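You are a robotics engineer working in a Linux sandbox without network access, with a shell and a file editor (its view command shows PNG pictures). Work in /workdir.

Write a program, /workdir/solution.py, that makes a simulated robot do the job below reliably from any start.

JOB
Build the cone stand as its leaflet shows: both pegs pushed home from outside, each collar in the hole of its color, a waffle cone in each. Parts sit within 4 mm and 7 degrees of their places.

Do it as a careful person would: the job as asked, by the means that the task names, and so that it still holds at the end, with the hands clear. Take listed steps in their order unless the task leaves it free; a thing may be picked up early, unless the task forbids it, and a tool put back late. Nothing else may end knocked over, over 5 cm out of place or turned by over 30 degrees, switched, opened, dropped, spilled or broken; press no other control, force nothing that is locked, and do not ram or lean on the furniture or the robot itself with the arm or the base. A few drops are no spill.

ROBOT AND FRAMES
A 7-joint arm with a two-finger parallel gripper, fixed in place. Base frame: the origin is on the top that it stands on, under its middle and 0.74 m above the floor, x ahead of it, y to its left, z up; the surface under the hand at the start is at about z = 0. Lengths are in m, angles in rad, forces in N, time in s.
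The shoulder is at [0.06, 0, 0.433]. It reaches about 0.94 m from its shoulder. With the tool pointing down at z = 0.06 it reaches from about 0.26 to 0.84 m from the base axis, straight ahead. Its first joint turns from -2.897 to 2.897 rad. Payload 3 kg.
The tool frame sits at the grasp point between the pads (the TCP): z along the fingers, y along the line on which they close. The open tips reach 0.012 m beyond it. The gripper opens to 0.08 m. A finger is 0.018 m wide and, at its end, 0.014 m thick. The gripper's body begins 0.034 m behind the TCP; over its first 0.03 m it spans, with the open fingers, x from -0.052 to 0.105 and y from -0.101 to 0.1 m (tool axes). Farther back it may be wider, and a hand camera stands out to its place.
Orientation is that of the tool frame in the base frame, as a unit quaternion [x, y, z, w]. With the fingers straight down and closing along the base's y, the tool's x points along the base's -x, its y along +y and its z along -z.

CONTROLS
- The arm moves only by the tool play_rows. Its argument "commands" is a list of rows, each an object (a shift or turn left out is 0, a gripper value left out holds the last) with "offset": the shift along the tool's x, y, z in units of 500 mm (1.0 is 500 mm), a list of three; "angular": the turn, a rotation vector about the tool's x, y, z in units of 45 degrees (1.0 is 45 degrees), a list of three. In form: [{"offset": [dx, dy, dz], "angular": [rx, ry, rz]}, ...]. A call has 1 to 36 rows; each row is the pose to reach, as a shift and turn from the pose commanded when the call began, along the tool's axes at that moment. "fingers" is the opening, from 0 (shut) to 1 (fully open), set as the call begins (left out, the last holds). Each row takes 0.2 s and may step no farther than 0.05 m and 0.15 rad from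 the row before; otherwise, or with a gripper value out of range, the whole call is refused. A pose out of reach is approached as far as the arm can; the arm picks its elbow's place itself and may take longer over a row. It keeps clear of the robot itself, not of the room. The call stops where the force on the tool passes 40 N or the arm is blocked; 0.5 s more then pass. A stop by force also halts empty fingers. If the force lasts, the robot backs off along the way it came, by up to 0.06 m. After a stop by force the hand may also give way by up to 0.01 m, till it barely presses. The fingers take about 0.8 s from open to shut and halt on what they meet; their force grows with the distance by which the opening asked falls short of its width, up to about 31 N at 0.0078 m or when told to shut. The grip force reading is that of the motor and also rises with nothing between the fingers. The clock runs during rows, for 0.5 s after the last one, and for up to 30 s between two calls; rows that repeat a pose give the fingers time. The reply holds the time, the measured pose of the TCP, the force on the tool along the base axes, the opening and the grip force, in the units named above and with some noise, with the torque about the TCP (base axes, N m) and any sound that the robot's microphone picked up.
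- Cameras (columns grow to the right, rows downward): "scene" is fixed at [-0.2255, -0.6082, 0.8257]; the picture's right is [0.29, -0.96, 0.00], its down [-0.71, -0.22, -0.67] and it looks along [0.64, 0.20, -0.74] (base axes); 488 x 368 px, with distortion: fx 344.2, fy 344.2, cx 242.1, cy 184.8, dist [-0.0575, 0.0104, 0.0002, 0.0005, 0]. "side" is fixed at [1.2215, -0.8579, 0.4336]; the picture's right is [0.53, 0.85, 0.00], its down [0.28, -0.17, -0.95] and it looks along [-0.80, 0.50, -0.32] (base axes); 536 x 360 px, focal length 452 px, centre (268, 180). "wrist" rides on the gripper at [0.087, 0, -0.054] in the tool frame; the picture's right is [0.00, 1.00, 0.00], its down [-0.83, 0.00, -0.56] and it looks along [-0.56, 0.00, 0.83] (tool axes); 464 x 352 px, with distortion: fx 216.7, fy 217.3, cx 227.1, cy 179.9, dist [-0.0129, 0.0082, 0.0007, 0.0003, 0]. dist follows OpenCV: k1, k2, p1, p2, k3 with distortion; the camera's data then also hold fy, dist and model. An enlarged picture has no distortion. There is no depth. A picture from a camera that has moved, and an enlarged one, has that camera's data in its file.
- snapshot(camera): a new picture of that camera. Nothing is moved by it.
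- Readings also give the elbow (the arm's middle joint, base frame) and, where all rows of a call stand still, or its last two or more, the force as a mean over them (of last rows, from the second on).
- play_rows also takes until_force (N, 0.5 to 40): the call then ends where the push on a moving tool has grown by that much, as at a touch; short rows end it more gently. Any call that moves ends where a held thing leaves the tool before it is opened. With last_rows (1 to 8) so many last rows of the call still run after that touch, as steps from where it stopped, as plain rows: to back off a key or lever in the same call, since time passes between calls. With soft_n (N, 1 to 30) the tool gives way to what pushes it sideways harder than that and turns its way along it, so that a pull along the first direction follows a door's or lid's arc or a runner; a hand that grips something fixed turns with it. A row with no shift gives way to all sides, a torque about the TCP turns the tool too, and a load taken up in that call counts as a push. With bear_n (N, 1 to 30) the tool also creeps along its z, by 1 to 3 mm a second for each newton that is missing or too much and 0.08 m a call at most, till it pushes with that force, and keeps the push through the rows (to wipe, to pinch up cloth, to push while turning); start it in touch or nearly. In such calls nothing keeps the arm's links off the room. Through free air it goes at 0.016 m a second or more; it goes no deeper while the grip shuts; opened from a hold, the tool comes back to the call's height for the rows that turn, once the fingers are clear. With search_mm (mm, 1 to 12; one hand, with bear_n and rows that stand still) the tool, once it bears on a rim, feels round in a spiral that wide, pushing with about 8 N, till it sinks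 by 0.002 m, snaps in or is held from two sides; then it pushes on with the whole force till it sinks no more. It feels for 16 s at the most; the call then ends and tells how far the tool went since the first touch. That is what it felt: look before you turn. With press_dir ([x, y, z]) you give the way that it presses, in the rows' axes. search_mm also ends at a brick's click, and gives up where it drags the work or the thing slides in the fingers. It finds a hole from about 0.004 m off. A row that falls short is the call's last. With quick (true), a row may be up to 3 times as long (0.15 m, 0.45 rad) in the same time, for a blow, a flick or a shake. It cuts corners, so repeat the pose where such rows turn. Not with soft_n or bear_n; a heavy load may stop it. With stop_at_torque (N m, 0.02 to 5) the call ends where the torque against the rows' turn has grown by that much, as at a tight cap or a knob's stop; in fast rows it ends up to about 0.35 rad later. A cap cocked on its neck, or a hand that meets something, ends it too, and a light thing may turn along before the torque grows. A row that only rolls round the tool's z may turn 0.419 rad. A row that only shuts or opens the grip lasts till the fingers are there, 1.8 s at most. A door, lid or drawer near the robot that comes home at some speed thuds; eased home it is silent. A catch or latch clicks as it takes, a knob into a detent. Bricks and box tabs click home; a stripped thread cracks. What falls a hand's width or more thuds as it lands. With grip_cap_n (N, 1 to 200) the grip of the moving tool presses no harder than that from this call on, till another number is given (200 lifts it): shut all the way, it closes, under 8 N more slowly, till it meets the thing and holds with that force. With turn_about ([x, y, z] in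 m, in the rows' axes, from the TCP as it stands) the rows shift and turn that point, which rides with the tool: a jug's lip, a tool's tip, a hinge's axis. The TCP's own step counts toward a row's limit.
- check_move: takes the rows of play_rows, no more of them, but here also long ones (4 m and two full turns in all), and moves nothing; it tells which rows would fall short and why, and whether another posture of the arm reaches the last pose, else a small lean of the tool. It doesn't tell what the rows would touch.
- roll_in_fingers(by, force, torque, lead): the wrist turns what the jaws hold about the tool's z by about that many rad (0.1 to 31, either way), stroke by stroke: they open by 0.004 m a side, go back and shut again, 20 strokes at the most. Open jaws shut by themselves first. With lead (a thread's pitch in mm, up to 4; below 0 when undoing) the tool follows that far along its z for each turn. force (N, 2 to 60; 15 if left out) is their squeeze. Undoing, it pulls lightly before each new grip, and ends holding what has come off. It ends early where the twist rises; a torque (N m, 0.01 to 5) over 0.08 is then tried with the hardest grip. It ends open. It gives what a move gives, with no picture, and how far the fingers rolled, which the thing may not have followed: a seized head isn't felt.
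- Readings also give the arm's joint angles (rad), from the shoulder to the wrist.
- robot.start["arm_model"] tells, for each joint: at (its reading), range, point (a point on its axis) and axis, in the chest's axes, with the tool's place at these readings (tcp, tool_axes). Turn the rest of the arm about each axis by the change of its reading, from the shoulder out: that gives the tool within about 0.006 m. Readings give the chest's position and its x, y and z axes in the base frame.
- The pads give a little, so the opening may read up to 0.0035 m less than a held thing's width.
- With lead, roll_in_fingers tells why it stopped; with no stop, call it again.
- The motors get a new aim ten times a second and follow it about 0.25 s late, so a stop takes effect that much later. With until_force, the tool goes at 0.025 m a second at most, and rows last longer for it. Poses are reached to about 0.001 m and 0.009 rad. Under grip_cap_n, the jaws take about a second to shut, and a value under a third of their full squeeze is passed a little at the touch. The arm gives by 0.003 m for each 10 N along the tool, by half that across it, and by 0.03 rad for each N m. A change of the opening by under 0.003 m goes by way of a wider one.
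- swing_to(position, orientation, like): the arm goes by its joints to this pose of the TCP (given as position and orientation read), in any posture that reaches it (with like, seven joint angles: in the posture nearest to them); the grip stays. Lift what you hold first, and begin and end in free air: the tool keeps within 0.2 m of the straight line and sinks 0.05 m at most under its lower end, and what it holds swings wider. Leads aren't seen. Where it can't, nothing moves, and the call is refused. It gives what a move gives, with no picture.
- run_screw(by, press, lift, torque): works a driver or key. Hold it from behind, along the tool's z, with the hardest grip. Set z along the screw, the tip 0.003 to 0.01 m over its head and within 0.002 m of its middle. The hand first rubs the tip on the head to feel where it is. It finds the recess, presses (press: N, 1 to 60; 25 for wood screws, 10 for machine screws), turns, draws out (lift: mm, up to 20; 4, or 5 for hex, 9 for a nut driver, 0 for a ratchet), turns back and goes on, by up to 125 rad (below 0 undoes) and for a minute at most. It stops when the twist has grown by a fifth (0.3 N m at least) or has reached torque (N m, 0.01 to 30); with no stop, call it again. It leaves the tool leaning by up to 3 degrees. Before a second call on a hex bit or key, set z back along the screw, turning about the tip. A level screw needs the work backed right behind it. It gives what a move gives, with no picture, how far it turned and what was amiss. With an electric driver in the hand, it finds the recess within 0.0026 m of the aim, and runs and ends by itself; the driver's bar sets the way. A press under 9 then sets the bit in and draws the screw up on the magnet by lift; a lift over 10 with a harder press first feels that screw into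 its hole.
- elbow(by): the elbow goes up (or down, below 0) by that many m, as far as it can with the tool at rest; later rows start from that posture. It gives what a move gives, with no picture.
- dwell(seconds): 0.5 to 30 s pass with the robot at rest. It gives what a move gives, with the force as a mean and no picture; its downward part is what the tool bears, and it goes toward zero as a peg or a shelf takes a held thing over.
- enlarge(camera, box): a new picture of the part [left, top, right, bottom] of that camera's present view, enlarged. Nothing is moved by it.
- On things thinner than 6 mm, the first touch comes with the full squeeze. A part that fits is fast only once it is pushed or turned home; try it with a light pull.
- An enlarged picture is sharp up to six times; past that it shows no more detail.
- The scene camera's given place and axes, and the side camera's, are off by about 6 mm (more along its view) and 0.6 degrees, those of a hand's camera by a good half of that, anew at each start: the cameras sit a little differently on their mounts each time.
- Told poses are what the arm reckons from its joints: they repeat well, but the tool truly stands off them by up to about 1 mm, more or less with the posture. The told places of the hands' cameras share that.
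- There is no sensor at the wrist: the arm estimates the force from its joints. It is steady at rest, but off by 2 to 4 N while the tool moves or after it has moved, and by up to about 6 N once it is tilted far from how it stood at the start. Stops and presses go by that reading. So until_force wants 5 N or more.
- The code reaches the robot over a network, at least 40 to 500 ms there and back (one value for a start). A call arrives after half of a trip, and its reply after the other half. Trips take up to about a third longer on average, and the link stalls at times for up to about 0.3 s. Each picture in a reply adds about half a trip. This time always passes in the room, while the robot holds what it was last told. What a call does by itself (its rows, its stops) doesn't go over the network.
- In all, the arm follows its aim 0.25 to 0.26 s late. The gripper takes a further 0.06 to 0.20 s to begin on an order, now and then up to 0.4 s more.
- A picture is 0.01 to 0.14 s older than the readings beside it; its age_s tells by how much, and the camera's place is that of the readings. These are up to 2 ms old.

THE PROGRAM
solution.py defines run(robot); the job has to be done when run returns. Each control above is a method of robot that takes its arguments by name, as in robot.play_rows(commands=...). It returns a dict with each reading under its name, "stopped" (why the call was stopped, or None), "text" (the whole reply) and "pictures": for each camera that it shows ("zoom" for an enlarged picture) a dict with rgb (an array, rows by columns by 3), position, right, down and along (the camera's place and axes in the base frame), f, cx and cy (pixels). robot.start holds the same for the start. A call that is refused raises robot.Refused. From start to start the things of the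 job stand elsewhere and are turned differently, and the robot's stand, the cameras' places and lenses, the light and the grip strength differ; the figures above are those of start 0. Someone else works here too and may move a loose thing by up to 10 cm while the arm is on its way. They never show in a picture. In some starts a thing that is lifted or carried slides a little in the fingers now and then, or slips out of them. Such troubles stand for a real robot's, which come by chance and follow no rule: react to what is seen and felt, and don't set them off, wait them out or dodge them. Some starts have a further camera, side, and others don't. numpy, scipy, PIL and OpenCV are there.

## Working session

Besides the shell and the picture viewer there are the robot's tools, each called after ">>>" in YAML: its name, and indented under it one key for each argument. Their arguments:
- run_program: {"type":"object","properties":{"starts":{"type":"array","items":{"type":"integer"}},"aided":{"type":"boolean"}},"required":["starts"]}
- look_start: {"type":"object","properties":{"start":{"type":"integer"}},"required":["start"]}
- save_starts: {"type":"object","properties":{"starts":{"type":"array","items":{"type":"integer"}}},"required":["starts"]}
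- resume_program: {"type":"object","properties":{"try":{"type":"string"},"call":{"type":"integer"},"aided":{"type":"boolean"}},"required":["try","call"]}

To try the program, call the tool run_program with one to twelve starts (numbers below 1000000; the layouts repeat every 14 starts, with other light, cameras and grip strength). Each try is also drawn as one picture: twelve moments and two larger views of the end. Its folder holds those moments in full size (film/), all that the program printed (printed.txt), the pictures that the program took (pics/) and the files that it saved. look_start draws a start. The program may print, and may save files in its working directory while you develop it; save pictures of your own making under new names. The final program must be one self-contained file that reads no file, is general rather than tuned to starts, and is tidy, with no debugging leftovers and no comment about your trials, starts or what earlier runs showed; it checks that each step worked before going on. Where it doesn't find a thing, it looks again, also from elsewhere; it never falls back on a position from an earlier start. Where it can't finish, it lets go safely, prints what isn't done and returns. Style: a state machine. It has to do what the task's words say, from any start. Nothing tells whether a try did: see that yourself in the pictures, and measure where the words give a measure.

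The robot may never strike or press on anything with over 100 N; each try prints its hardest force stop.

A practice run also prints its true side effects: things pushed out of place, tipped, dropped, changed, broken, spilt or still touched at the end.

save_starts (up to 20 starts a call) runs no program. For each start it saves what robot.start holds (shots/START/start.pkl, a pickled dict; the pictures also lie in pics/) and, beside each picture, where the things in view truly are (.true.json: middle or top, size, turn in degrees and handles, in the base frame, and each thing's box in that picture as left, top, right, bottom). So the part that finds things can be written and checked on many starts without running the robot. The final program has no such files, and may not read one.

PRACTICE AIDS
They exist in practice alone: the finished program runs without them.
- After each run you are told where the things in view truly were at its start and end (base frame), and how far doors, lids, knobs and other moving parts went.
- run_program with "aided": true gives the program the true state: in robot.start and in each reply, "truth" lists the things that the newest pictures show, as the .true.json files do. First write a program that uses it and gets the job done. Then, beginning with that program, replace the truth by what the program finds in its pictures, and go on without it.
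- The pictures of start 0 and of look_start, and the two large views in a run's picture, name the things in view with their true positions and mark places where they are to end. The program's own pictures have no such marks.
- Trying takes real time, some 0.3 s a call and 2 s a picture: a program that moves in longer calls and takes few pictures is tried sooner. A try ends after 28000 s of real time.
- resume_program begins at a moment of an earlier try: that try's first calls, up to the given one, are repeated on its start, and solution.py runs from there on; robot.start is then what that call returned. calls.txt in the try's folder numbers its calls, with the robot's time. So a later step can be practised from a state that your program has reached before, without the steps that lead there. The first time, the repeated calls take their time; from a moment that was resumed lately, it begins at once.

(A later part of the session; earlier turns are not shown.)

>>> run_program:
  starts: [0,1,2,3,4,5,6,7,8,9,10,11]
  aided: true

```text
start 0: the program ran to its end; ended at 30 s after 22 calls; force stops 0; side effects: none; picture: runs/008_start0/film.png
truly, at the start (base frame, m): slate foot middle [0.467, -0.29, 0.012], turned 0.0 degrees; drip dish middle [0.097, -0.322, 0.021], turned 0.0 degrees; upright middle [0.057, -0.232, 0.076], turned 0.0 degrees; locking peg middle [0.059, -0.482, 0.019], turned 0.0 degrees; drip dish middle [0.097, -0.407, 0.021], turned 0.0 degrees; upright middle [0.112, -0.232, 0.076], turned 0.0 degrees; locking peg middle [0.125, -0.482, 0.019], turned 180.0 degrees; cone rack middle [0.222, -0.343, 0.022], turned 90.0 degrees; cone collar middle [0.704, -0.467, 0.019], turned 0.0 degrees; waffle cone middle [0.798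, -0.467, 0.07], turned 0.0 degrees; cone collar middle [0.704, -0.383, 0.019], turned 0.0 degrees; waffle cone middle [0.798, -0.383, 0.07], turned 0.0 degrees; cone collar middle [0.704, -0.299, 0.019], turned 0.0 degrees; waffle cone middle [0.798, -0.299, 0.07], turned 0.0 degrees; cone collar middle [0.704, -0.215, 0.019], turned 0.0 degrees; waffle cone middle [0.798, -0.215, 0.07], turned 0.0 degrees
truly, at the end (base frame, m): slate foot middle [0.467, -0.29, 0.012], turned 0.0 degrees; drip dish middle [0.097, -0.322, 0.021], turned 0.0 degrees; upright middle [0.057, -0.232, 0.076], turned 0.0 degrees; locking peg middle [0.059, -0.482, 0.019], turned 0.0 degrees; drip dish middle [0.097, -0.407, 0.021], turned 0.0 degrees; upright middle [0.112, -0.232, 0.076], turned 0.0 degrees; locking peg middle [0.125, -0.482, 0.019], turned 180.0 degrees; cone rack middle [0.222, -0.343, 0.022], turned 90.0 degrees; cone collar middle [0.704, -0.467, 0.019], turned 0.0 degrees; waffle cone middle [0.798, -0.467, 0.07], turned 0.0 degrees; cone collar middle [0.704, -0.383, 0.019], turned 0.0 degrees; waffle cone middle [0.798, -0.383, 0.07], turned 0.0 degrees; cone collar middle [0.704, -0.299, 0.019], turned 0.0 degrees; waffle cone middle [0.798, -0.299, 0.07], turned 0.0 degrees; cone collar middle [0.704, -0.215, 0.019], turned 0.0 degrees; waffle cone middle [0.798, -0.215, 0.07], turned 0.0 degrees
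. 0.] F [-0.8, -1.8, -1.6] w 0.08 0.1 q [-0.26, -0.22, -0.01, 2.51, -0.0, 0.85, -0.26] t 1.5  
   ik [-0.49  0.39 -0.07  1.71 -0.28  1.56 -0.49] 0.0002
swing [ 0.4922 -0.34    0.3563] e [-0.2 -0.1  0.4] [ 0.1 -0.3 -0.1] F [-2.0, 1.0, -2.3] w 0.08 0.0 q [-0.48, 0.39, -0.09, 1.71, -0.27, 1.56, -0.49] t 3.9  
go [ 0.4922 -0.34    0.3563] e [-0.3 -0.1  0.4] [ 0.1 -0.3 -0.1] F [-2.3, 0.8, -2.4] w 0.08 0.0 q [-0.48, 0.39, -0.09, 1.71, -0.27, 1.56, -0.49] t 5.2  ['mean force: [-2.27, 0.74, -2.36]']
   ik [-1.16 -0.15  0.15  2.53 -0.53  1.16 -0.7 ] 0.0001
swing [ 0.1922 -0.36    0.3263] e [-0.4  0.2 -0.7] [-0.2  0.1  0.2] F [-0.5, 0.1, -2.3] w 0.08 0.1 q [-1.15, -0.15, 0.14, 2.53, -0.53, 1.16, -0.7] t 7.8  
go [ 0.1922 -0.36    0.3263] e [ 0.1  0.  -0.6] [-0.   0.1 -0.1] F [-0.9, 0.1, -2.5] w 0.08 0.0 q [-1.15, -0.14, 0.14, 2.53, -0.53, 1.16, -0.7] t 9.0  ['mean force: [-0.72, 0.06, -2.4]']
   ik [-0.45  0.59 -0.07  1.51 -0.04  1.17 -0.49] 0.0003
swing [ 0.646  -0.34    0.3122] e [0.1 0.2 0. ] [-0.2  0.1  0.1] F [-1.1, -0.2, -0.2] w 0.08 0.0 q [-0.45, 0.59, -0.07, 1.51, -0.04, 1.17, -0.49] t 12.5  
go [ 0.646  -0.34    0.3122] e [0.2 0.3 0.1] [-0.2  0.1  0.1] F [-1.2, -0.3, -0.4] w 0.08 0.0 q [-0.45, 0.59, -0.07, 1.51, -0.04, 1.17, -0.49] t 13.7  ['mean force: [-1.08, -0.23, -0.4]']
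   ik [-0.09  0.25 -0.29  2.37  0.14  0.53  1.07] 0.0004
swing [ 0.527  -0.1968  0.2225] e [-0.2  0.4 -0.2] [-0.2 -0.   0.1] F [0.7, -0.8, -0.1] w 0.08 0.0 q [-0.12, 0.25, -0.27, 2.38, 0.13, 0.52, 1.08] t 17.6  
go [ 0.527  -0.1968  0.2225] e [-0.1  0.1  0.2] [-0.2 -0.   0.2] F [0.7, -0.6, -0.4] w 0.08 0.1 q [-0.12, 0.25, -0.27, 2.38, 0.13, 0.53, 1.08] t 18.8  ['mean force: [0.83, -0.71, -0.41]']
   ik [-0.4   0.46 -0.09  1.81 -0.23  1.41 -0.39] 0.0002
swing [ 0.509  -0.29    0.2783] e [-0.  -0.3 -0.5] [ 0.2 -0.1  0.2] F [-2.5, 0.7, -2.0] w 0.08 0.1 q [-0.37, 0.46, -0.13, 1.81, -0.22, 1.41, -0.4] t 22.1  
go [ 0.509  -0.29    0.2783] e [ 0.1 -0.1 -0.4] [ 0.  -0.1  0.1] F [-2.1, 0.7, -1.9] w 0.08 0.2 q [-0.37, 0.46, -0.13, 1.81, -0.22, 1.41, -0.4] t 23.3  ['mean force: [-2.25, 0.76, -1.92]']
   ik [-1.09  0.27  0.24  2.34 -0.13  0.54 -2.32] 0.0003
swing [ 0.407  -0.3832  0.2225] e [ 0.1 -0.2  0.3] [-0.  -0.2 -0.3] F [-0.9, -0.1, -0.6] w 0.08 0.0 q [-1.07, 0.27, 0.22, 2.34, -0.11, 0.54, -2.32] t 27.3  
go [ 0.407  -0.3832  0.2225] e [ 0.2 -0.2  0.2] [0.  0.  0.2] F [-1.5, -0.2, -0.4] w 0.08 0.0 q [-1.07, 0.27, 0.22, 2.34, -0.11, 0.54, -2.33] t 28.6  ['mean force: [-1.02, -0.09, -0.49]']

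start 1: the program ran to its end; ended at 28 s after 22 calls; force stops 0; side effects: none; picture: runs/008_start1/film.png
truly, at the start (base frame, m): slate foot middle [0.412, -0.293, 0.012], turned -5.0 degrees; drip dish middle [0.044, -0.325, 0.021], turned 3.0 degrees; upright middle [-0.001, -0.237, 0.076], turned 3.0 degrees; locking peg middle [0.015, -0.487, 0.019], turned 3.0 degrees; drip dish middle [0.049, -0.41, 0.021], turned 3.0 degrees; upright middle [0.054, -0.234, 0.076], turned 3.0 degrees; locking peg middle [0.081, -0.483, 0.019], turned -177.0 degrees; cone rack middle [0.17, -0.338, 0.022], turned 93.0 degrees; cone collar middle [0.654, -0.467, 0.019], turned 0.0 degrees; waffle cone middle [0.748, -0.467, 0.07], turned 0.0 degrees; cone collar middle [0.654, -0.383, 0.019], turned 0.0 degrees; waffle cone middle [0.748, -0.383, 0.07], turned 0.0 degrees; cone collar middle [0.654, -0.299, 0.019], turned 0.0 degrees; waffle cone middle [0.748, -0.299, 0.07], turned 0.0 degrees; cone collar middle [0.654, -0.215, 0.019], turned 0.0 degrees; waffle cone middle [0.748, -0.215, 0.07], turned 0.0 degrees
truly, at the end (base frame, m): slate foot middle [0.412, -0.293, 0.012], turned -5.0 degrees; drip dish middle [0.044, -0.325, 0.021], turned 3.0 degrees; upright middle [-0.001, -0.237, 0.076], turned 3.0 degrees; locking peg middle [0.015, -0.487, 0.019], turned 3.0 degrees; drip dish middle [0.049, -0.41, 0.021], turned 3.0 degrees; upright middle [0.054, -0.234, 0.076], turned 3.0 degrees; locking peg middle [0.081, -0.483, 0.019], turned -177.0 degrees; cone rack middle [0.17, -0.338, 0.022], turned 93.0 degrees; cone collar middle [0.654, -0.467, 0.019], turned 0.0 degrees; waffle cone middle [0.748, -0.467, 0.07], turned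 0.0 degrees; cone collar middle [0.654, -0.383, 0.019], turned 0.0 degrees; waffle cone middle [0.748, -0.383, 0.07], turned 0.0 degrees; cone collar middle [0.654, -0.299, 0.019], turned 0.0 degrees; waffle cone middle [0.748, -0.299, 0.07], turned 0.0 degrees; cone collar middle [0.654, -0.215, 0.019], turned 0.0 degrees; waffle cone middle [0.748, -0.215, 0.07], turned 0.0 degrees
.0 q [-1.14, -0.14, -0.04, 2.43, -0.01, 0.85, -1.18] t 1.2  
   ik [-0.49  0.39 -0.07  1.71 -0.28  1.56 -0.49] 0.0002
swing [ 0.4922 -0.34    0.3563] e [-0.1  0.5  0.1] [ 0.  -0.1  0.1] F [0.2, -3.2, -0.5] w 0.0799 0.2 q [-0.48, 0.39, -0.08, 1.71, -0.28, 1.56, -0.49] t 3.3  
go [ 0.4922 -0.34    0.3563] e [-0.3  0.4  0.1] [ 0.1 -0.2  0.1] F [0.9, -3.6, -1.5] w 0.0799 0.2 q [-0.48, 0.39, -0.08, 1.71, -0.28, 1.56, -0.49] t 4.3  ['mean force: [0.82, -3.69, -1.28]']
   ik [-1.16 -0.15  0.15  2.53 -0.53  1.16 -0.7 ] 0.0001
swing [ 0.1922 -0.36    0.3263] e [ 0.   0.4 -0. ] [ 0.  -0.2  0.1] F [-0.1, -3.1, -3.3] w 0.0799 0.1 q [-1.16, -0.15, 0.15, 2.53, -0.52, 1.16, -0.7] t 6.8  
go [ 0.1922 -0.36    0.3263] e [ 0.2  0.3 -0.1] [ 0.  -0.1  0.1] F [-0.6, -3.0, -3.3] w 0.0799 0.1 q [-1.16, -0.15, 0.15, 2.53, -0.52, 1.16, -0.7] t 7.9  ['mean force: [-0.38, -2.96, -3.27]']
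   ik [-0.45  0.59 -0.07  1.51 -0.04  1.17 -0.49] 0.0002
swing [ 0.646  -0.34    0.3122] e [-0.7 -0.5 -0.3] [-0.1  0.   0. ] F [-0.4, -3.7, -0.1] w 0.0799 0.1 q [-0.45, 0.59, -0.07, 1.51, -0.04, 1.18, -0.49] t 11.7  
go [ 0.646  -0.34    0.3122] e [-0.6 -0.4 -0.3] [-0.1  0.   0. ] F [-0.1, -3.5, -0.3] w 0.0799 0.1 q [-0.45, 0.59, -0.07, 1.51, -0.04, 1.18, -0.49] t 13.6  ['mean force: [-0.2, -3.57, -0.28]']
   ik [-0.25  0.13 -0.19  2.54  0.06  0.47  1.08] 0.0005
swing [ 0.472  -0.1998  0.2225] e [ 0.2 -0.5  0.5] [-0.2 -0.  -0. ] F [-1.5, -1.7, -0.5] w 0.0799 0.2 q [-0.23, 0.14, -0.22, 2.54, 0.06, 0.47, 1.08] t 17.1  
go [ 0.472  -0.1998  0.2225] e [ 0.3 -0.6  0.4] [-0.1  0.1  0.2] F [-1.6, -2.1, 0.0] w 0.0799 0.0 q [-0.23, 0.14, -0.22, 2.54, 0.06, 0.47, 1.08] t 18.2  ['mean force: [-1.43, -1.89, -0.15]']
   ik [-0.48  0.33 -0.06  2.01 -0.28  1.34 -0.39] 0.0001
swing [ 0.454  -0.293   0.2783] e [-0.1  0.   0.3] [ 0.2 -0.2 -0.1] F [0.6, -3.7, -1.0] w 0.0799 0.1 q [-0.44, 0.33, -0.1, 2.01, -0.27, 1.33, -0.41] t 21.3  
go [ 0.454  -0.293   0.2783] e [-0.   0.1  0.2] [ 0.1 -0.2 -0. ] F [0.6, -3.4, -1.4] w 0.0799 0.1 q [-0.44, 0.33, -0.1, 2.01, -0.27, 1.33, -0.4] t 22.4  ['mean force: [0.6, -3.43, -1.21]']
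   ik [-1.15  0.19  0.22  2.45 -0.09  0.5  -2.43] 0.0004
swing [ 0.352  -0.3862  0.2225] e [ 0.3 -0.  -0.2] [-0.2  0.  -0.1] F [-1.2, -3.1, -0.1] w 0.0799 0.1 q [-1.13, 0.19, 0.19, 2.45, -0.08, 0.5, -2.44] t 26.3  
go [ 0.352  -0.3862  0.2225] e [ 0.2  0.1 -0.3] [ 0.   0.  -0.2] F [-1.4, -3.0, -0.2] w 0.0799 0.1 q [-1.13, 0.19, 0.19, 2.45, -0.08, 0.5, -2.43] t 27.3  ['mean force: [-1.26, -3.0, -0.07]']

start 2: the program ran to its end; ended at 31 s after 22 calls; force stops 0; side effects: none; picture: runs/008_start2/film.png
truly, at the start (base frame, m): slate foot middle [0.404, -0.312, 0.012], turned 4.0 degrees; drip dish middle [0.053, -0.318, 0.021], turned 0.0 degrees; upright middle [0.013, -0.228, 0.076], turned 0.0 degrees; locking peg middle [0.014, -0.478, 0.019], turned 0.0 degrees; drip dish middle [0.052, -0.403, 0.021], turned 0.0 degrees; upright middle [0.068, -0.228, 0.076], turned 0.0 degrees; locking peg middle [0.08, -0.478, 0.019], turned 180.0 degrees; cone rack middle [0.178, -0.339, 0.022], turned 90.0 degrees; cone collar middle [0.654, -0.467, 0.019], turned 0.0 degrees; waffle cone middle [0.748, -0.467, 0.07], turned 0.0 degrees; cone collar middle [0.654, -0.383, 0.019], turned 0.0 degrees; waffle cone middle [0.748, -0.383, 0.07], turned 0.0 degrees; cone collar middle [0.654, -0.299, 0.019], turned 0.0 degrees; waffle cone middle [0.748, -0.299, 0.07], turned 0.0 degrees; cone collar middle [0.654, -0.215, 0.019], turned 0.0 degrees; waffle cone middle [0.748, -0.215, 0.07], turned 0.0 degrees
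truly, at the end (base frame, m): slate foot middle [0.404, -0.312, 0.012], turned 4.0 degrees; drip dish middle [0.053, -0.318, 0.021], turned 0.0 degrees; upright middle [0.013, -0.228, 0.076], turned 0.0 degrees; locking peg middle [0.014, -0.478, 0.019], turned 0.0 degrees; drip dish middle [0.052, -0.403, 0.021], turned 0.0 degrees; upright middle [0.068, -0.228, 0.076], turned 0.0 degrees; locking peg middle [0.08, -0.478, 0.019], turned 180.0 degrees; cone rack middle [0.178, -0.339, 0.022], turned 90.0 degrees; cone collar middle [0.654, -0.467, 0.019], turned 0.0 degrees; waffle cone middle [0.748, -0.467, 0.07], turned 0.0 degrees; cone collar middle [0.654, -0.383, 0.019], turned 0.0 degrees; waffle cone middle [0.748, -0.383, 0.07], turned 0.0 degrees; cone collar middle [0.654, -0.299, 0.019], turned 0.0 degrees; waffle cone middle [0.748, -0.299, 0.07], turned 0.0 degrees; cone collar middle [0.654, -0.215, 0.019], turned 0.0 degrees; waffle cone middle [0.748, -0.215, 0.07], turned 0.0 degrees
[0.2 0.4 0.6] [0. 0. 0.] F [-0.2, 0.1, -1.1] w 0.08 0.1 q [-1.03, -0.32, -0.01, 2.57, -0.0, 0.89, -1.03] t 1.3  
   ik [-0.49  0.39 -0.07  1.71 -0.28  1.56 -0.49] 0.0002
swing [ 0.4922 -0.34    0.3563] e [0.6 0.4 0.3] [-0.   0.3 -0.1] F [-0.3, -2.1, 1.0] w 0.08 0.1 q [-0.49, 0.39, -0.08, 1.7, -0.28, 1.57, -0.49] t 3.7  
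go [ 0.4922 -0.34    0.3563] e [0.3 0.3 0.3] [-0.   0.3 -0.1] F [0.3, -2.3, 1.0] w 0.08 0.0 q [-0.49, 0.39, -0.08, 1.7, -0.28, 1.57, -0.49] t 4.9  ['mean force: [0.16, -2.32, 0.97]']
   ik [-1.16 -0.15  0.15  2.53 -0.53  1.16 -0.7 ] 0.0001
swing [ 0.1922 -0.36    0.3263] e [0.4 0.2 0.2] [ 0.1  0.1 -0. ] F [-0.1, -1.7, 0.3] w 0.08 0.2 q [-1.15, -0.15, 0.14, 2.53, -0.52, 1.16, -0.7] t 7.8  
go [ 0.1922 -0.36    0.3263] e [-0.1  0.3 -0.2] [ 0.2  0.1 -0.2] F [0.0, -1.6, 0.2] w 0.08 0.2 q [-1.15, -0.14, 0.14, 2.53, -0.52, 1.16, -0.7] t 9.0  ['mean force: [-0.01, -1.64, 0.19]']
   ik [-0.45  0.59 -0.07  1.51 -0.04  1.17 -0.49] 0.0003
swing [ 0.646  -0.34    0.3122] e [0.3 0.3 0.2] [-0.2  0.  -0.1] F [-0.3, -0.7, 0.2] w 0.08 0.1 q [-0.45, 0.59, -0.07, 1.51, -0.04, 1.18, -0.49] t 12.8  
go [ 0.646  -0.34    0.3122] e [-0.   0.   0.2] [-0.2  0.  -0.1] F [-0.5, -0.5, 0.3] w 0.08 0.0 q [-0.45, 0.59, -0.07, 1.51, -0.04, 1.17, -0.49] t 14.0  ['mean force: [-0.48, -0.55, 0.28]']
   ik [-0.3   0.14 -0.19  2.54  0.06  0.47  1.03] 0.0004
swing [ 0.464  -0.2188  0.2225] e [-0.2  0.1  0.3] [ 0.  -0.3 -0.2] F [0.9, -0.8, 1.1] w 0.08 0.0 q [-0.26, 0.14, -0.22, 2.54, 0.07, 0.46, 1.02] t 18.1  
go [ 0.464  -0.2188  0.2225] e [-0.2  0.   0.1] [ 0.  -0.2 -0. ] F [0.3, -0.7, 1.0] w 0.08 0.0 q [-0.26, 0.14, -0.22, 2.54, 0.07, 0.47, 1.02] t 19.3  ['mean force: [0.47, -0.61, 1.07]']
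   ik [-0.51  0.34 -0.06  2.   -0.3   1.33 -0.42] 0.0001
swing [ 0.446  -0.312   0.2783] e [-0.4  0.1 -0.2] [ 0.2  0.1 -0.2] F [-0.3, -0.8, 1.2] w 0.08 0.1 q [-0.47, 0.34, -0.11, 2.0, -0.28, 1.33, -0.43] t 22.8  
go [ 0.446  -0.312   0.2783] e [-0.2  0.1 -0.2] [ 0.1  0.1 -0.1] F [-0.1, -0.9, 1.1] w 0.08 0.0 q [-0.47, 0.34, -0.11, 2.0, -0.28, 1.33, -0.43] t 24.0  ['mean force: [-0.2, -0.84, 1.14]']
   ik [-1.21  0.22  0.24  2.42 -0.11  0.51 -2.45] 0.0004
swing [ 0.344  -0.4052  0.2225] e [-0.3 -0.  -0.2] [ 0.2 -0.2  0.2] F [-0.1, -0.6, 0.4] w 0.08 0.1 q [-1.17, 0.22, 0.2, 2.42, -0.08, 0.51, -2.48] t 28.3  
go [ 0.344  -0.4052  0.2225] e [-0.1  0.1 -0.1] [ 0.2 -0.2  0.2] F [-0.1, -0.8, 0.3] w 0.08 0.1 q [-1.17, 0.22, 0.2, 2.42, -0.08, 0.51, -2.48] t 29.6  ['mean force: [-0.15, -0.63, 0.25]']

start 3: the program ran to its end; ended at 32 s after 22 calls; force stops 0; side effects: none; picture: runs/008_start3/film.png
truly, at the start (base frame, m): slate foot middle [0.461, -0.31, 0.012], turned 6.0 degrees; drip dish middle [0.093, -0.315, 0.021], turned 2.0 degrees; upright middle [0.051, -0.226, 0.076], turned 2.0 degrees; locking peg middle [0.059, -0.476, 0.019], turned 2.0 degrees; drip dish middle [0.095, -0.4, 0.021], turned 2.0 degrees; upright middle [0.106, -0.225, 0.076], turned 2.0 degrees; locking peg middle [0.125, -0.474, 0.019], turned -178.0 degrees; cone rack middle [0.218, -0.332, 0.022], turned 92.0 degrees; cone collar middle [0.706, -0.462, 0.019], turned 0.0 degrees; waffle cone middle [0.8, -0.463, 0.07], turned 0.0 degrees; cone collar middle [0.706, -0.378, 0.019], turned 0.0 degrees; waffle cone middle [0.8, -0.379, 0.07], turned 0.0 degrees; cone collar middle [0.707, -0.294, 0.019], turned 0.0 degrees; waffle cone middle [0.801,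 -0.295, 0.07], turned 0.0 degrees; cone collar middle [0.708, -0.21, 0.019], turned 0.0 degrees; waffle cone middle [0.802, -0.211, 0.07], turned 0.0 degrees
truly, at the end (base frame, m): slate foot middle [0.461, -0.31, 0.012], turned 6.0 degrees; drip dish middle [0.093, -0.315, 0.021], turned 2.0 degrees; upright middle [0.051, -0.226, 0.076], turned 2.0 degrees; locking peg middle [0.059, -0.476, 0.019], turned 2.0 degrees; drip dish middle [0.095, -0.4, 0.021], turned 2.0 degrees; upright middle [0.106, -0.225, 0.076], turned 2.0 degrees; locking peg middle [0.125, -0.474, 0.019], turned -178.0 degrees; cone rack middle [0.218, -0.332, 0.022], turned 92.0 degrees; cone collar middle [0.706, -0.462, 0.019], turned 0.0 degrees; waffle cone middle [0.8, -0.463, 0.07], turned 0.0 degrees; cone collar middle [0.706, -0.378, 0.019], turned 0.0 degrees; waffle cone middle [0.8, -0.379, 0.07], turned 0.0 degrees; cone collar middle [0.707, -0.294, 0.019], turned 0.0 degrees; waffle cone middle [0.801, -0.295, 0.07], turned 0.0 degrees; cone collar middle [0.708, -0.21, 0.019], turned 0.0 degrees; waffle cone middle [0.802, -0.211, 0.07], turned 0.0 degrees
0.1995 -0.4873  0.3915] e [0.3 0.5 0.2] [0. 0. 0.] F [-0.6, 0.7, 1.1] w 0.08 0.1 q [-1.25, -0.08, -0.04, 2.27, -0.0, 0.95, -1.29] t 1.3  
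   ik [-0.49  0.39 -0.07  1.71 -0.28  1.56 -0.49] 0.0002
swing [ 0.4922 -0.34    0.3563] e [0.6 0.5 0.3] [ 0.1  0.1 -0. ] F [1.1, 0.4, 1.3] w 0.08 0.0 q [-0.49, 0.39, -0.08, 1.71, -0.28, 1.56, -0.49] t 3.7  
go [ 0.4922 -0.34    0.3563] e [0.1 0.  0.3] [-0.1  0.1 -0.1] F [0.2, 0.4, 0.9] w 0.08 0.0 q [-0.49, 0.39, -0.08, 1.71, -0.28, 1.56, -0.49] t 5.0  ['mean force: [0.5, 0.52, 1.02]']
   ik [-1.16 -0.15  0.15  2.53 -0.53  1.16 -0.7 ] 0.0001
swing [ 0.1922 -0.36    0.3263] e [-0.8 -0.1  0.3] [-0.1  0.1  0. ] F [1.0, 1.6, -0.6] w 0.08 0.1 q [-1.15, -0.15, 0.14, 2.53, -0.53, 1.16, -0.7] t 8.0  
go [ 0.1922 -0.36    0.3263] e [-0.3 -0.2  0.4] [-0.1  0.2 -0.1] F [1.0, 1.1, -0.2] w 0.08 0.0 q [-1.15, -0.15, 0.14, 2.53, -0.53, 1.16, -0.7] t 9.3  ['mean force: [1.03, 1.07, -0.17]']
   ik [-0.45  0.59 -0.07  1.51 -0.04  1.17 -0.5 ] 0.0002
swing [ 0.646  -0.34    0.3122] e [0.2 0.4 0. ] [0.2 0.1 0.2] F [-0.1, 0.1, 1.4] w 0.08 0.0 q [-0.46, 0.59, -0.06, 1.51, -0.04, 1.18, -0.5] t 13.4  
go [ 0.646  -0.34    0.3122] e [0.1 0.2 0.1] [0.2 0.1 0.2] F [0.0, 0.3, 0.7] w 0.08 0.0 q [-0.46, 0.59, -0.06, 1.51, -0.04, 1.18, -0.5] t 14.7  ['mean force: [-0.08, 0.17, 0.85]']
   ik [-0.14  0.26 -0.29  2.37  0.14  0.53  1.03] 0.0004
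swing [ 0.521  -0.2168  0.2225] e [ 0.3 -0.1  0.2] [-0.1  0.1 -0.2] F [0.4, -1.5, 0.3] w 0.08 0.0 q [-0.15, 0.26, -0.28, 2.37, 0.13, 0.53, 1.04] t 19.1  
go [ 0.521  -0.2168  0.2225] e [ 0.3 -0.3  0.2] [-0.1  0.1 -0.2] F [0.1, -1.4, 0.0] w 0.08 0.0 q [-0.15, 0.26, -0.28, 2.37, 0.13, 0.54, 1.04] t 20.4  ['mean force: [0.28, -1.39, -0.21]']
   ik [-0.43  0.47 -0.1   1.8  -0.25  1.41 -0.42] 0.0002
swing [ 0.503  -0.31    0.2783] e [-0.1 -0.1 -0.3] [ 0.1 -0.1 -0. ] F [0.1, 0.9, 0.4] w 0.08 0.1 q [-0.4, 0.48, -0.13, 1.8, -0.23, 1.41, -0.43] t 24.1  
go [ 0.503  -0.31    0.2783] e [-0.1  0.  -0.3] [ 0.1  0.1 -0.1] F [0.5, 1.5, 0.5] w 0.08 0.0 q [-0.39, 0.48, -0.13, 1.8, -0.23, 1.41, -0.43] t 25.4  ['mean force: [0.47, 1.44, 0.48]']
   ik [-1.14  0.3   0.26  2.3  -0.14  0.56 -2.34] 0.0003
swing [ 0.401  -0.4032  0.2225] e [-0.1 -0.4 -0.2] [-0.2  0.   0.2] F [-0.2, -0.2, -1.1] w 0.08 0.0 q [-1.1, 0.3, 0.22, 2.3, -0.13, 0.56, -2.35] t 29.7  
go [ 0.401  -0.4032  0.2225] e [ 0.1 -0.2 -0.3] [-0.2  0.   0.2] F [-0.3, 0.1, -1.1] w 0.08 0.1 q [-1.1, 0.3, 0.22, 2.3, -0.13, 0.56, -2.35] t 31.0  ['mean force: [-0.31, 0.04, -1.09]']

start 4: the program ran to its end; ended at 34 s after 22 calls; force stops 0; side effects: none; picture: runs/008_start4/film.png
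truly, at the start (base frame, m): slate foot middle [0.408, -0.298, 0.012], turned 11.0 degrees; drip dish middle [0.047, -0.303, 0.021], turned 0.0 degrees; upright middle [0.007, -0.213, 0.076], turned 0.0 degrees; locking peg middle [0.008, -0.463, 0.019], turned 0.0 degrees; drip dish middle [0.046, -0.388, 0.021], turned 0.0 degrees; upright middle [0.062, -0.213, 0.076], turned 0.0 degrees; locking peg middle [0.074, -0.463, 0.019], turned 180.0 degrees; cone rack middle [0.171, -0.324, 0.022], turned 90.0 degrees; cone collar middle [0.654, -0.467, 0.019], turned 0.0 degrees; waffle cone middle [0.748, -0.467, 0.07], turned 0.0 degrees; cone collar middle [0.654, -0.383, 0.019], turned 0.0 degrees; waffle cone middle [0.748, -0.383, 0.07], turned 0.0 degrees; cone collar middle [0.654, -0.299, 0.019], turned 0.0 degrees; waffle cone middle [0.748, -0.299, 0.07], turned 0.0 degrees; cone collar middle [0.654, -0.215, 0.019], turned 0.0 degrees; waffle cone middle [0.748, -0.215, 0.07], turned 0.0 degrees
truly, at the end (base frame, m): slate foot middle [0.408, -0.298, 0.012], turned 11.0 degrees; drip dish middle [0.047, -0.303, 0.021], turned 0.0 degrees; upright middle [0.007, -0.213, 0.076], turned 0.0 degrees; locking peg middle [0.008, -0.463, 0.019], turned 0.0 degrees; drip dish middle [0.046, -0.388, 0.021], turned 0.0 degrees; upright middle [0.062, -0.213, 0.076], turned 0.0 degrees; locking peg middle [0.074, -0.463, 0.019], turned 180.0 degrees; cone rack middle [0.171, -0.324, 0.022], turned 90.0 degrees; cone collar middle [0.654, -0.467, 0.019], turned 0.0 degrees; waffle cone middle [0.748, -0.467, 0.07], turned 0.0 degrees; cone collar middle [0.654, -0.383, 0.019], turned 0.0 degrees; waffle cone middle [0.748, -0.383, 0.07], turned 0.0 degrees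; cone collar middle [0.654, -0.299, 0.019], turned 0.0 degrees; waffle cone middle [0.748, -0.299, 0.07], turned 0.0 degrees; cone collar middle [0.654, -0.215, 0.019], turned 0.0 degrees; waffle cone middle [0.748, -0.215, 0.07], turned 0.0 degrees
6 0. ] [0. 0. 0.] F [1.5, 0.0, -1.1] w 0.0801 0.0 q [-1.35, -0.07, -0.04, 2.29, -0.0, 0.92, -1.38] t 1.3  
   ik [-0.49  0.39 -0.07  1.71 -0.28  1.56 -0.49] 0.0002
swing [ 0.4922 -0.34    0.3563] e [ 0.1  0.4 -0.2] [ 0.  -0.2  0. ] F [0.2, 1.7, 1.4] w 0.0801 0.0 q [-0.49, 0.39, -0.07, 1.71, -0.28, 1.56, -0.49] t 3.9  
go [ 0.4922 -0.34    0.3563] e [ 0.1  0.4 -0.1] [-0.  -0.1 -0.1] F [-0.6, 0.2, -0.1] w 0.0801 0.0 q [-0.49, 0.39, -0.07, 1.71, -0.28, 1.56, -0.49] t 5.3  ['mean force: [-0.86, 0.38, -0.16]']
   ik [-1.16 -0.15  0.15  2.53 -0.53  1.16 -0.7 ] 0.0001
swing [ 0.1922 -0.36    0.3263] e [ 0.4 -0.1  0.4] [ 0.1  0.1 -0. ] F [0.8, 1.0, -0.8] w 0.0801 0.1 q [-1.15, -0.14, 0.14, 2.53, -0.52, 1.16, -0.7] t 8.6  
go [ 0.1922 -0.36    0.3263] e [ 0.2  0.  -0. ] [ 0.1  0.1 -0.1] F [0.6, 1.2, -0.4] w 0.0801 0.1 q [-1.15, -0.14, 0.14, 2.53, -0.52, 1.16, -0.7] t 9.9  ['mean force: [0.91, 0.98, -0.36]']
   ik [-0.45  0.59 -0.07  1.51 -0.04  1.17 -0.49] 0.0003
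swing [ 0.646  -0.34    0.3122] e [ 0.2  0.1 -0.1] [0.2 0.1 0.2] F [-0.2, 1.3, 0.4] w 0.0801 0.0 q [-0.45, 0.59, -0.07, 1.5, -0.04, 1.18, -0.5] t 14.0  
go [ 0.646  -0.34    0.3122] e [0.1 0.2 0.1] [0.2 0.  0.2] F [-0.1, 1.4, -1.0] w 0.0801 0.0 q [-0.45, 0.59, -0.07, 1.51, -0.04, 1.18, -0.5] t 15.4  ['mean force: [0.01, 1.14, -1.06]']
   ik [-0.27  0.13 -0.19  2.55  0.06  0.47  1.06] 0.0005
swing [ 0.468  -0.2048  0.2225] e [ 0.3 -0.1 -0.2] [ 0.1 -0.2  0.1] F [1.5, -0.3, -0.1] w 0.0801 0.0 q [-0.23, 0.13, -0.22, 2.55, 0.07, 0.46, 1.05] t 19.9  
go [ 0.468  -0.2048  0.2225] e [ 0.2 -0.2 -0.3] [ 0.1 -0.1  0.2] F [2.2, -0.3, -0.4] w 0.0801 0.1 q [-0.23, 0.13, -0.22, 2.54, 0.07, 0.46, 1.05] t 21.2  ['mean force: [2.25, 0.12, -0.39]']
   ik [-0.49  0.33 -0.06  2.01 -0.29  1.33 -0.4 ] 0.0001
swing [ 0.45   -0.298   0.2783] e [-0.1  0.5  0.4] [-0.  -0.2 -0.1] F [0.8, 1.4, 0.1] w 0.0801 0.0 q [-0.43, 0.33, -0.12, 2.02, -0.27, 1.33, -0.41] t 25.1  
go [ 0.45   -0.298   0.2783] e [-0.   0.6  0.3] [-0.  -0.2 -0.1] F [-0.1, 1.7, -0.4] w 0.0801 0.0 q [-0.43, 0.33, -0.12, 2.02, -0.27, 1.32, -0.41] t 26.5  ['mean force: [-0.18, 1.63, -0.55]']
   ik [-1.17  0.2   0.22  2.45 -0.09  0.5  -2.44] 0.0004
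swing [ 0.348  -0.3912  0.2225] e [ 0.   0.2 -0.1] [0. 0. 0.] F [1.8, 1.3, 0.3] w 0.0801 0.1 q [-1.1, 0.2, 0.16, 2.45, -0.06, 0.5, -2.46] t 31.1  
go [ 0.348  -0.3912  0.2225] e [ 0.2 -0.  -0.3] [0.  0.2 0. ] F [1.5, 1.3, 0.2] w 0.0801 0.1 q [-1.1, 0.2, 0.15, 2.45, -0.06, 0.5, -2.46] t 32.4  ['mean force: [1.49, 1.38, 0.33]']

start 5: the program ran to its end; ended at 36 s after 22 calls; force stops 0; side effects: none; picture: runs/008_start5/film.png
truly, at the start (base frame, m): slate foot middle [0.449, -0.309, 0.012], turned -6.0 degrees; drip dish middle [0.097, -0.322, 0.021], turned 0.0 degrees; upright middle [0.057, -0.232, 0.076], turned 0.0 degrees; locking peg middle [0.059, -0.482, 0.019], turned 0.0 degrees; drip dish middle [0.097, -0.407, 0.021], turned 0.0 degrees; upright middle [0.112, -0.232, 0.076], turned 0.0 degrees; locking peg middle [0.125, -0.482, 0.019], turned 180.0 degrees; cone rack middle [0.222, -0.343, 0.022], turned 90.0 degrees; cone collar middle [0.704, -0.467, 0.019], turned 0.0 degrees; waffle cone middle [0.798, -0.467, 0.07], turned 0.0 degrees; cone collar middle [0.704, -0.383, 0.019], turned 0.0 degrees; waffle cone middle [0.798, -0.383, 0.07], turned 0.0 degrees; cone collar middle [0.704, -0.299, 0.019], turned 0.0 degrees; waffle cone middle [0.798, -0.299, 0.07], turned 0.0 degrees; cone collar middle [0.704, -0.215, 0.019], turned 0.0 degrees; waffle cone middle [0.798, -0.215, 0.07], turned 0.0 degrees
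truly, at the end (base frame, m): slate foot middle [0.449, -0.309, 0.012], turned -6.0 degrees; drip dish middle [0.097, -0.322, 0.021], turned 0.0 degrees; upright middle [0.057, -0.232, 0.076], turned 0.0 degrees; locking peg middle [0.059, -0.482, 0.019], turned 0.0 degrees; drip dish middle [0.097, -0.407, 0.021], turned 0.0 degrees; upright middle [0.112, -0.232, 0.076], turned 0.0 degrees; locking peg middle [0.125, -0.482, 0.019], turned 180.0 degrees; cone rack middle [0.222, -0.343, 0.022], turned 90.0 degrees; cone collar middle [0.704, -0.467, 0.019], turned 0.0 degrees; waffle cone middle [0.798, -0.467, 0.07], turned 0.0 degrees; cone collar middle [0.704, -0.383, 0.019], turned 0.0 degrees; waffle cone middle [0.798, -0.383, 0.07], turned 0.0 degrees; cone collar middle [0.704, -0.299, 0.019], turned 0.0 degrees; waffle cone middle [0.798, -0.299, 0.07], turned 0.0 degrees; cone collar middle [0.704, -0.215, 0.019], turned 0.0 degrees; waffle cone middle [0.798, -0.215, 0.07], turned 0.0 degrees
[0. 0. 0.] F [1.6, 0.4, -1.4] w 0.0799 0.1 q [-0.43, -0.2, -0.01, 2.49, -0.0, 0.85, -0.44] t 1.6  
   ik [-0.49  0.39 -0.07  1.71 -0.28  1.56 -0.49] 0.0002
swing [ 0.4922 -0.34    0.3563] e [ 0.3 -0.1  0.2] [0.1 0.1 0.2] F [-0.2, 0.5, 0.4] w 0.0799 0.1 q [-0.47, 0.39, -0.09, 1.71, -0.28, 1.56, -0.5] t 4.0  
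go [ 0.4922 -0.34    0.3563] e [ 0.2  0.2 -0. ] [-0.   0.1  0.3] F [0.0, 0.2, 0.2] w 0.0799 0.1 q [-0.47, 0.39, -0.09, 1.71, -0.28, 1.56, -0.5] t 5.6  ['mean force: [0.04, 0.25, 0.23]']
   ik [-1.16 -0.15  0.15  2.53 -0.53  1.16 -0.7 ] 0.0001
swing [ 0.1922 -0.36    0.3263] e [-0.3 -0.5  0.4] [ 0.  -0.2 -0.4] F [1.8, 0.8, -0.5] w 0.0799 0.1 q [-1.14, -0.15, 0.13, 2.53, -0.52, 1.16, -0.7] t 8.9  
go [ 0.1922 -0.36    0.3263] e [ 0.2 -0.6  0.4] [ 0.  -0.1 -0.4] F [1.8, 1.1, -0.7] w 0.0799 0.1 q [-1.14, -0.14, 0.13, 2.52, -0.52, 1.16, -0.7] t 10.2  ['mean force: [1.73, 1.0, -0.67]']
   ik [-0.45  0.59 -0.07  1.51 -0.04  1.17 -0.5 ] 0.0002
swing [ 0.646  -0.34    0.3122] e [ 0.1  0.2 -0.1] [ 0.1  0.2 -0.1] F [-0.7, 1.3, -1.7] w 0.0799 0.1 q [-0.45, 0.59, -0.07, 1.5, -0.04, 1.18, -0.49] t 14.7  
go [ 0.646  -0.34    0.3122] e [-0.  0.  0.] [ 0.1  0.1 -0.1] F [-0.6, 1.4, -1.3] w 0.0799 0.0 q [-0.45, 0.59, -0.07, 1.51, -0.04, 1.18, -0.49] t 16.1  ['mean force: [-0.58, 1.32, -1.3]']
   ik [-0.16  0.23 -0.27  2.41  0.13  0.52  1.03] 0.0004
swing [ 0.509  -0.2158  0.2225] e [0.2 0.1 0. ] [ 0.  0. -0.] F [-1.7, -0.4, -0.3] w 0.0799 0.1 q [-0.16, 0.23, -0.28, 2.4, 0.13, 0.52, 1.03] t 21.0  
go [ 0.509  -0.2158  0.2225] e [ 0.3 -0.1 -0.1] [-0.   0.2  0.2] F [-1.7, -0.3, -0.4] w 0.0799 0.0 q [-0.16, 0.23, -0.28, 2.4, 0.13, 0.52, 1.03] t 22.4  ['mean force: [-1.67, -0.24, -0.35]']
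   ik [-0.44  0.44 -0.09  1.84 -0.26  1.39 -0.42] 0.0002
swing [ 0.491  -0.309   0.2783] e [-0.1  0.2 -0.2] [ 0.1  0.1 -0. ] F [0.0, 0.3, -0.2] w 0.0799 0.1 q [-0.43, 0.44, -0.1, 1.84, -0.25, 1.39, -0.42] t 26.4  
go [ 0.491  -0.309   0.2783] e [ 0.2  0.3 -0.2] [-0.   0.1 -0.1] F [-0.1, 0.4, -0.3] w 0.0799 0.1 q [-0.43, 0.44, -0.1, 1.84, -0.25, 1.39, -0.42] t 27.9  ['mean force: [-0.13, 0.43, -0.34]']
   ik [-1.15  0.28  0.25  2.33 -0.13  0.55 -2.36] 0.0003
swing [ 0.389  -0.4022  0.2225] e [ 0.1 -0.4  0.4] [0.  0.2 0. ] F [0.7, 1.1, 1.0] w 0.0799 0.1 q [-1.12, 0.27, 0.22, 2.33, -0.12, 0.55, -2.37] t 32.6  
go [ 0.389  -0.4022  0.2225] e [ 0.2 -0.4  0.4] [ 0.   0.2 -0.1] F [0.6, 1.2, 1.1] w 0.0799 0.1 q [-1.12, 0.27, 0.22, 2.33, -0.12, 0.55, -2.37] t 34.1  ['mean force: [0.53, 1.14, 1.09]']

start 6: the program ran to its end; ended at 25 s after 22 calls; force stops 0; side effects: none; picture: runs/008_start6/film.png
truly, at the start (base frame, m): slate foot middle [0.448, -0.295, 0.012], turned -1.0 degrees; drip dish middle [0.097, -0.322, 0.021], turned 0.0 degrees; upright middle [0.057, -0.232, 0.076], turned 0.0 degrees; locking peg middle [0.059, -0.482, 0.019], turned 0.0 degrees; drip dish middle [0.097, -0.407, 0.021], turned 0.0 degrees; upright middle [0.112, -0.232, 0.076], turned 0.0 degrees; locking peg middle [0.125, -0.482, 0.019], turned 180.0 degrees; cone rack middle [0.222, -0.343, 0.022], turned 90.0 degrees; cone collar middle [0.704, -0.467, 0.019], turned 0.0 degrees; waffle cone middle [0.798, -0.467, 0.07], turned 0.0 degrees; cone collar middle [0.704, -0.383, 0.019], turned 0.0 degrees; waffle cone middle [0.798, -0.383, 0.07], turned 0.0 degrees; cone collar middle [0.704, -0.299, 0.019], turned 0.0 degrees; waffle cone middle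 [0.798, -0.299, 0.07], turned 0.0 degrees; cone collar middle [0.704, -0.215, 0.019], turned 0.0 degrees; waffle cone middle [0.798, -0.215, 0.07], turned 0.0 degrees
truly, at the end (base frame, m): slate foot middle [0.448, -0.295, 0.012], turned -1.0 degrees; drip dish middle [0.097, -0.322, 0.021], turned 0.0 degrees; upright middle [0.057, -0.232, 0.076], turned 0.0 degrees; locking peg middle [0.059, -0.482, 0.019], turned 0.0 degrees; drip dish middle [0.097, -0.407, 0.021], turned 0.0 degrees; upright middle [0.112, -0.232, 0.076], turned 0.0 degrees; locking peg middle [0.125, -0.482, 0.019], turned 180.0 degrees; cone rack middle [0.222, -0.343, 0.022], turned 90.0 degrees; cone collar middle [0.704, -0.467, 0.019], turned 0.0 degrees; waffle cone middle [0.798, -0.467, 0.07], turned 0.0 degrees; cone collar middle [0.704, -0.383, 0.019], turned 0.0 degrees; waffle cone middle [0.798, -0.383, 0.07], turned 0.0 degrees; cone collar middle [0.704, -0.299, 0.019], turned 0.0 degrees; waffle cone middle [0.798, -0.299, 0.07], turned 0.0 degrees; cone collar middle [0.704, -0.215, 0.019], turned 0.0 degrees; waffle cone middle [0.798, -0.215, 0.07], turned 0.0 degrees
 w 0.0801 0.0 q [-0.57, -0.29, -0.03, 2.5, -0.01, 0.94, -0.59] t 1.2  
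   ik [-0.49  0.39 -0.07  1.71 -0.28  1.56 -0.49] 0.0002
swing [ 0.4922 -0.34    0.3563] e [-0.5  0.  -0.3] [-0.1 -0.2  0. ] F [2.5, -0.7, -1.2] w 0.0801 0.1 q [-0.48, 0.39, -0.08, 1.72, -0.28, 1.56, -0.49] t 3.3  
go [ 0.4922 -0.34    0.3563] e [-0.4  0.2 -0.3] [-0.1 -0.2  0. ] F [2.5, -0.6, -1.2] w 0.0801 0.1 q [-0.48, 0.39, -0.08, 1.72, -0.28, 1.56, -0.49] t 4.3  ['mean force: [2.41, -0.64, -1.17]']
   ik [-1.16 -0.15  0.15  2.53 -0.53  1.16 -0.7 ] 0.0001
swing [ 0.1922 -0.36    0.3263] e [-0.2  0.   0.2] [ 0.2 -0.2 -0.2] F [4.0, -1.8, -0.3] w 0.0801 0.1 q [-1.17, -0.15, 0.16, 2.53, -0.52, 1.16, -0.7] t 6.6  
go [ 0.1922 -0.36    0.3263] e [ 0.1 -0.1  0.1] [ 0.2 -0.  -0.2] F [4.1, -1.9, -0.3] w 0.0801 0.0 q [-1.16, -0.14, 0.16, 2.53, -0.52, 1.16, -0.7] t 7.7  ['mean force: [3.99, -1.88, -0.27]']
   ik [-0.45  0.59 -0.07  1.51 -0.04  1.17 -0.49] 0.0002
swing [ 0.646  -0.34    0.3122] e [ 0.3  0.1 -0.4] [-0.   0.1 -0.1] F [0.9, -0.4, -0.9] w 0.0801 0.0 q [-0.45, 0.59, -0.07, 1.51, -0.04, 1.18, -0.49] t 10.6  
go [ 0.646  -0.34    0.3122] e [-0.  -0.2 -0.2] [-0.   0.1 -0.1] F [0.8, -0.3, -0.9] w 0.0801 0.2 q [-0.45, 0.59, -0.07, 1.51, -0.04, 1.18, -0.49] t 11.6  ['mean force: [0.81, -0.29, -0.88]']
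   ik [-0.15  0.21 -0.26  2.43  0.12  0.51  1.06] 0.0004
swing [ 0.508  -0.2018  0.2225] e [-0.2  0.1  0.3] [ 0.  -0.2  0.2] F [1.3, 0.1, 0.4] w 0.0801 0.1 q [-0.14, 0.21, -0.27, 2.43, 0.12, 0.51, 1.06] t 14.9  
go [ 0.508  -0.2018  0.2225] e [-0.1  0.   0.2] [0.  0.  0.2] F [1.6, -0.2, 0.3] w 0.0801 0.1 q [-0.14, 0.21, -0.27, 2.43, 0.12, 0.51, 1.06] t 15.9  ['mean force: [1.47, -0.12, 0.42]']
   ik [-0.43  0.42 -0.08  1.88 -0.25  1.39 -0.4 ] 0.0002
swing [ 0.49   -0.295   0.2783] e [-0.1 -0.2 -0.2] [ 0.1 -0.2 -0.1] F [0.8, -0.4, -0.3] w 0.0801 0.1 q [-0.39, 0.42, -0.13, 1.88, -0.23, 1.38, -0.41] t 18.9  
go [ 0.49   -0.295   0.2783] e [-0.  -0.1 -0.3] [ 0.  -0.2 -0.3] F [0.6, -0.6, -0.4] w 0.0801 0.1 q [-0.38, 0.42, -0.13, 1.88, -0.23, 1.38, -0.41] t 19.9  ['mean force: [0.65, -0.48, -0.45]']
   ik [-1.12  0.25  0.24  2.37 -0.12  0.53 -2.36] 0.0003
swing [ 0.388  -0.3882  0.2225] e [ 0.1  0.2 -0.3] [-0.2 -0.1  0. ] F [-1.0, 1.7, -0.9] w 0.0801 0.0 q [-1.06, 0.25, 0.19, 2.38, -0.09, 0.52, -2.37] t 23.5  
go [ 0.388  -0.3882  0.2225] e [ 0.2  0.1 -0.4] [-0.2  0.  -0.2] F [-1.0, 1.7, -0.9] w 0.0801 0.0 q [-1.06, 0.25, 0.18, 2.37, -0.09, 0.52, -2.37] t 24.5  ['mean force: [-1.04, 1.71, -0.92]']

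start 7: the program ran to its end; ended at 30 s after 22 calls; force stops 0; side effects: none; picture: runs/008_start7/film.png
truly, at the start (base frame, m): slate foot middle [0.465, -0.334, 0.012], turned 3.0 degrees; drip dish middle [0.1, -0.304, 0.021], turned -5.0 degrees; upright middle [0.068, -0.21, 0.076], turned -5.0 degrees; locking peg middle [0.048, -0.46, 0.019], turned -5.0 degrees; drip dish middle [0.093, -0.388, 0.021], turned -5.0 degrees; upright middle [0.122, -0.215, 0.076], turned -5.0 degrees; locking peg middle [0.114, -0.465, 0.019], turned 175.0 degrees; cone rack middle [0.223, -0.335, 0.022], turned 85.0 degrees; cone collar middle [0.704, -0.467, 0.019], turned 0.0 degrees; waffle cone middle [0.798, -0.467, 0.07], turned 0.0 degrees; cone collar middle [0.704, -0.383, 0.019], turned 0.0 degrees; waffle cone middle [0.798, -0.383, 0.07], turned 0.0 degrees; cone collar middle [0.704, -0.299, 0.019], turned 0.0 degrees; waffle cone middle [0.798, -0.299, 0.07], turned 0.0 degrees; cone collar middle [0.704, -0.215, 0.019], turned 0.0 degrees; waffle cone middle [0.798, -0.215, 0.07], turned 0.0 degrees
truly, at the end (base frame, m): slate foot middle [0.465, -0.334, 0.012], turned 3.0 degrees; drip dish middle [0.1, -0.304, 0.021], turned -5.0 degrees; upright middle [0.068, -0.21, 0.076], turned -5.0 degrees; locking peg middle [0.048, -0.46, 0.019], turned -5.0 degrees; drip dish middle [0.093, -0.388, 0.021], turned -5.0 degrees; upright middle [0.122, -0.215, 0.076], turned -5.0 degrees; locking peg middle [0.114, -0.465, 0.019], turned 175.0 degrees; cone rack middle [0.223, -0.335, 0.022], turned 85.0 degrees; cone collar middle [0.704, -0.467, 0.019], turned 0.0 degrees; waffle cone middle [0.798, -0.467, 0.07], turned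 0.0 degrees; cone collar middle [0.704, -0.383, 0.019], turned 0.0 degrees; waffle cone middle [0.798, -0.383, 0.07], turned 0.0 degrees; cone collar middle [0.704, -0.299, 0.019], turned 0.0 degrees; waffle cone middle [0.798, -0.299, 0.07], turned 0.0 degrees; cone collar middle [0.704, -0.215, 0.019], turned 0.0 degrees; waffle cone middle [0.798, -0.215, 0.07], turned 0.0 degrees
[-0.5  0.6 -0.1] [0. 0. 0.] F [-0.2, -0.1, -0.4] w 0.08 0.0 q [-0.42, -0.05, 0.25, 2.33, 0.02, 0.87, -0.19] t 1.5  
   ik [-0.49  0.39 -0.07  1.71 -0.28  1.56 -0.49] 0.0002
swing [ 0.4922 -0.34    0.3563] e [-0.5  0.1  0.1] [ 0.  -0.2 -0.3] F [0.1, 0.1, -0.6] w 0.08 0.1 q [-0.51, 0.39, -0.06, 1.71, -0.28, 1.56, -0.48] t 3.6  
go [ 0.4922 -0.34    0.3563] e [-0.4  0.1 -0.2] [-0.1 -0.2 -0.2] F [0.1, -0.6, -0.8] w 0.08 0.1 q [-0.51, 0.39, -0.06, 1.71, -0.28, 1.56, -0.48] t 4.8  ['mean force: [0.13, -0.5, -0.66]']
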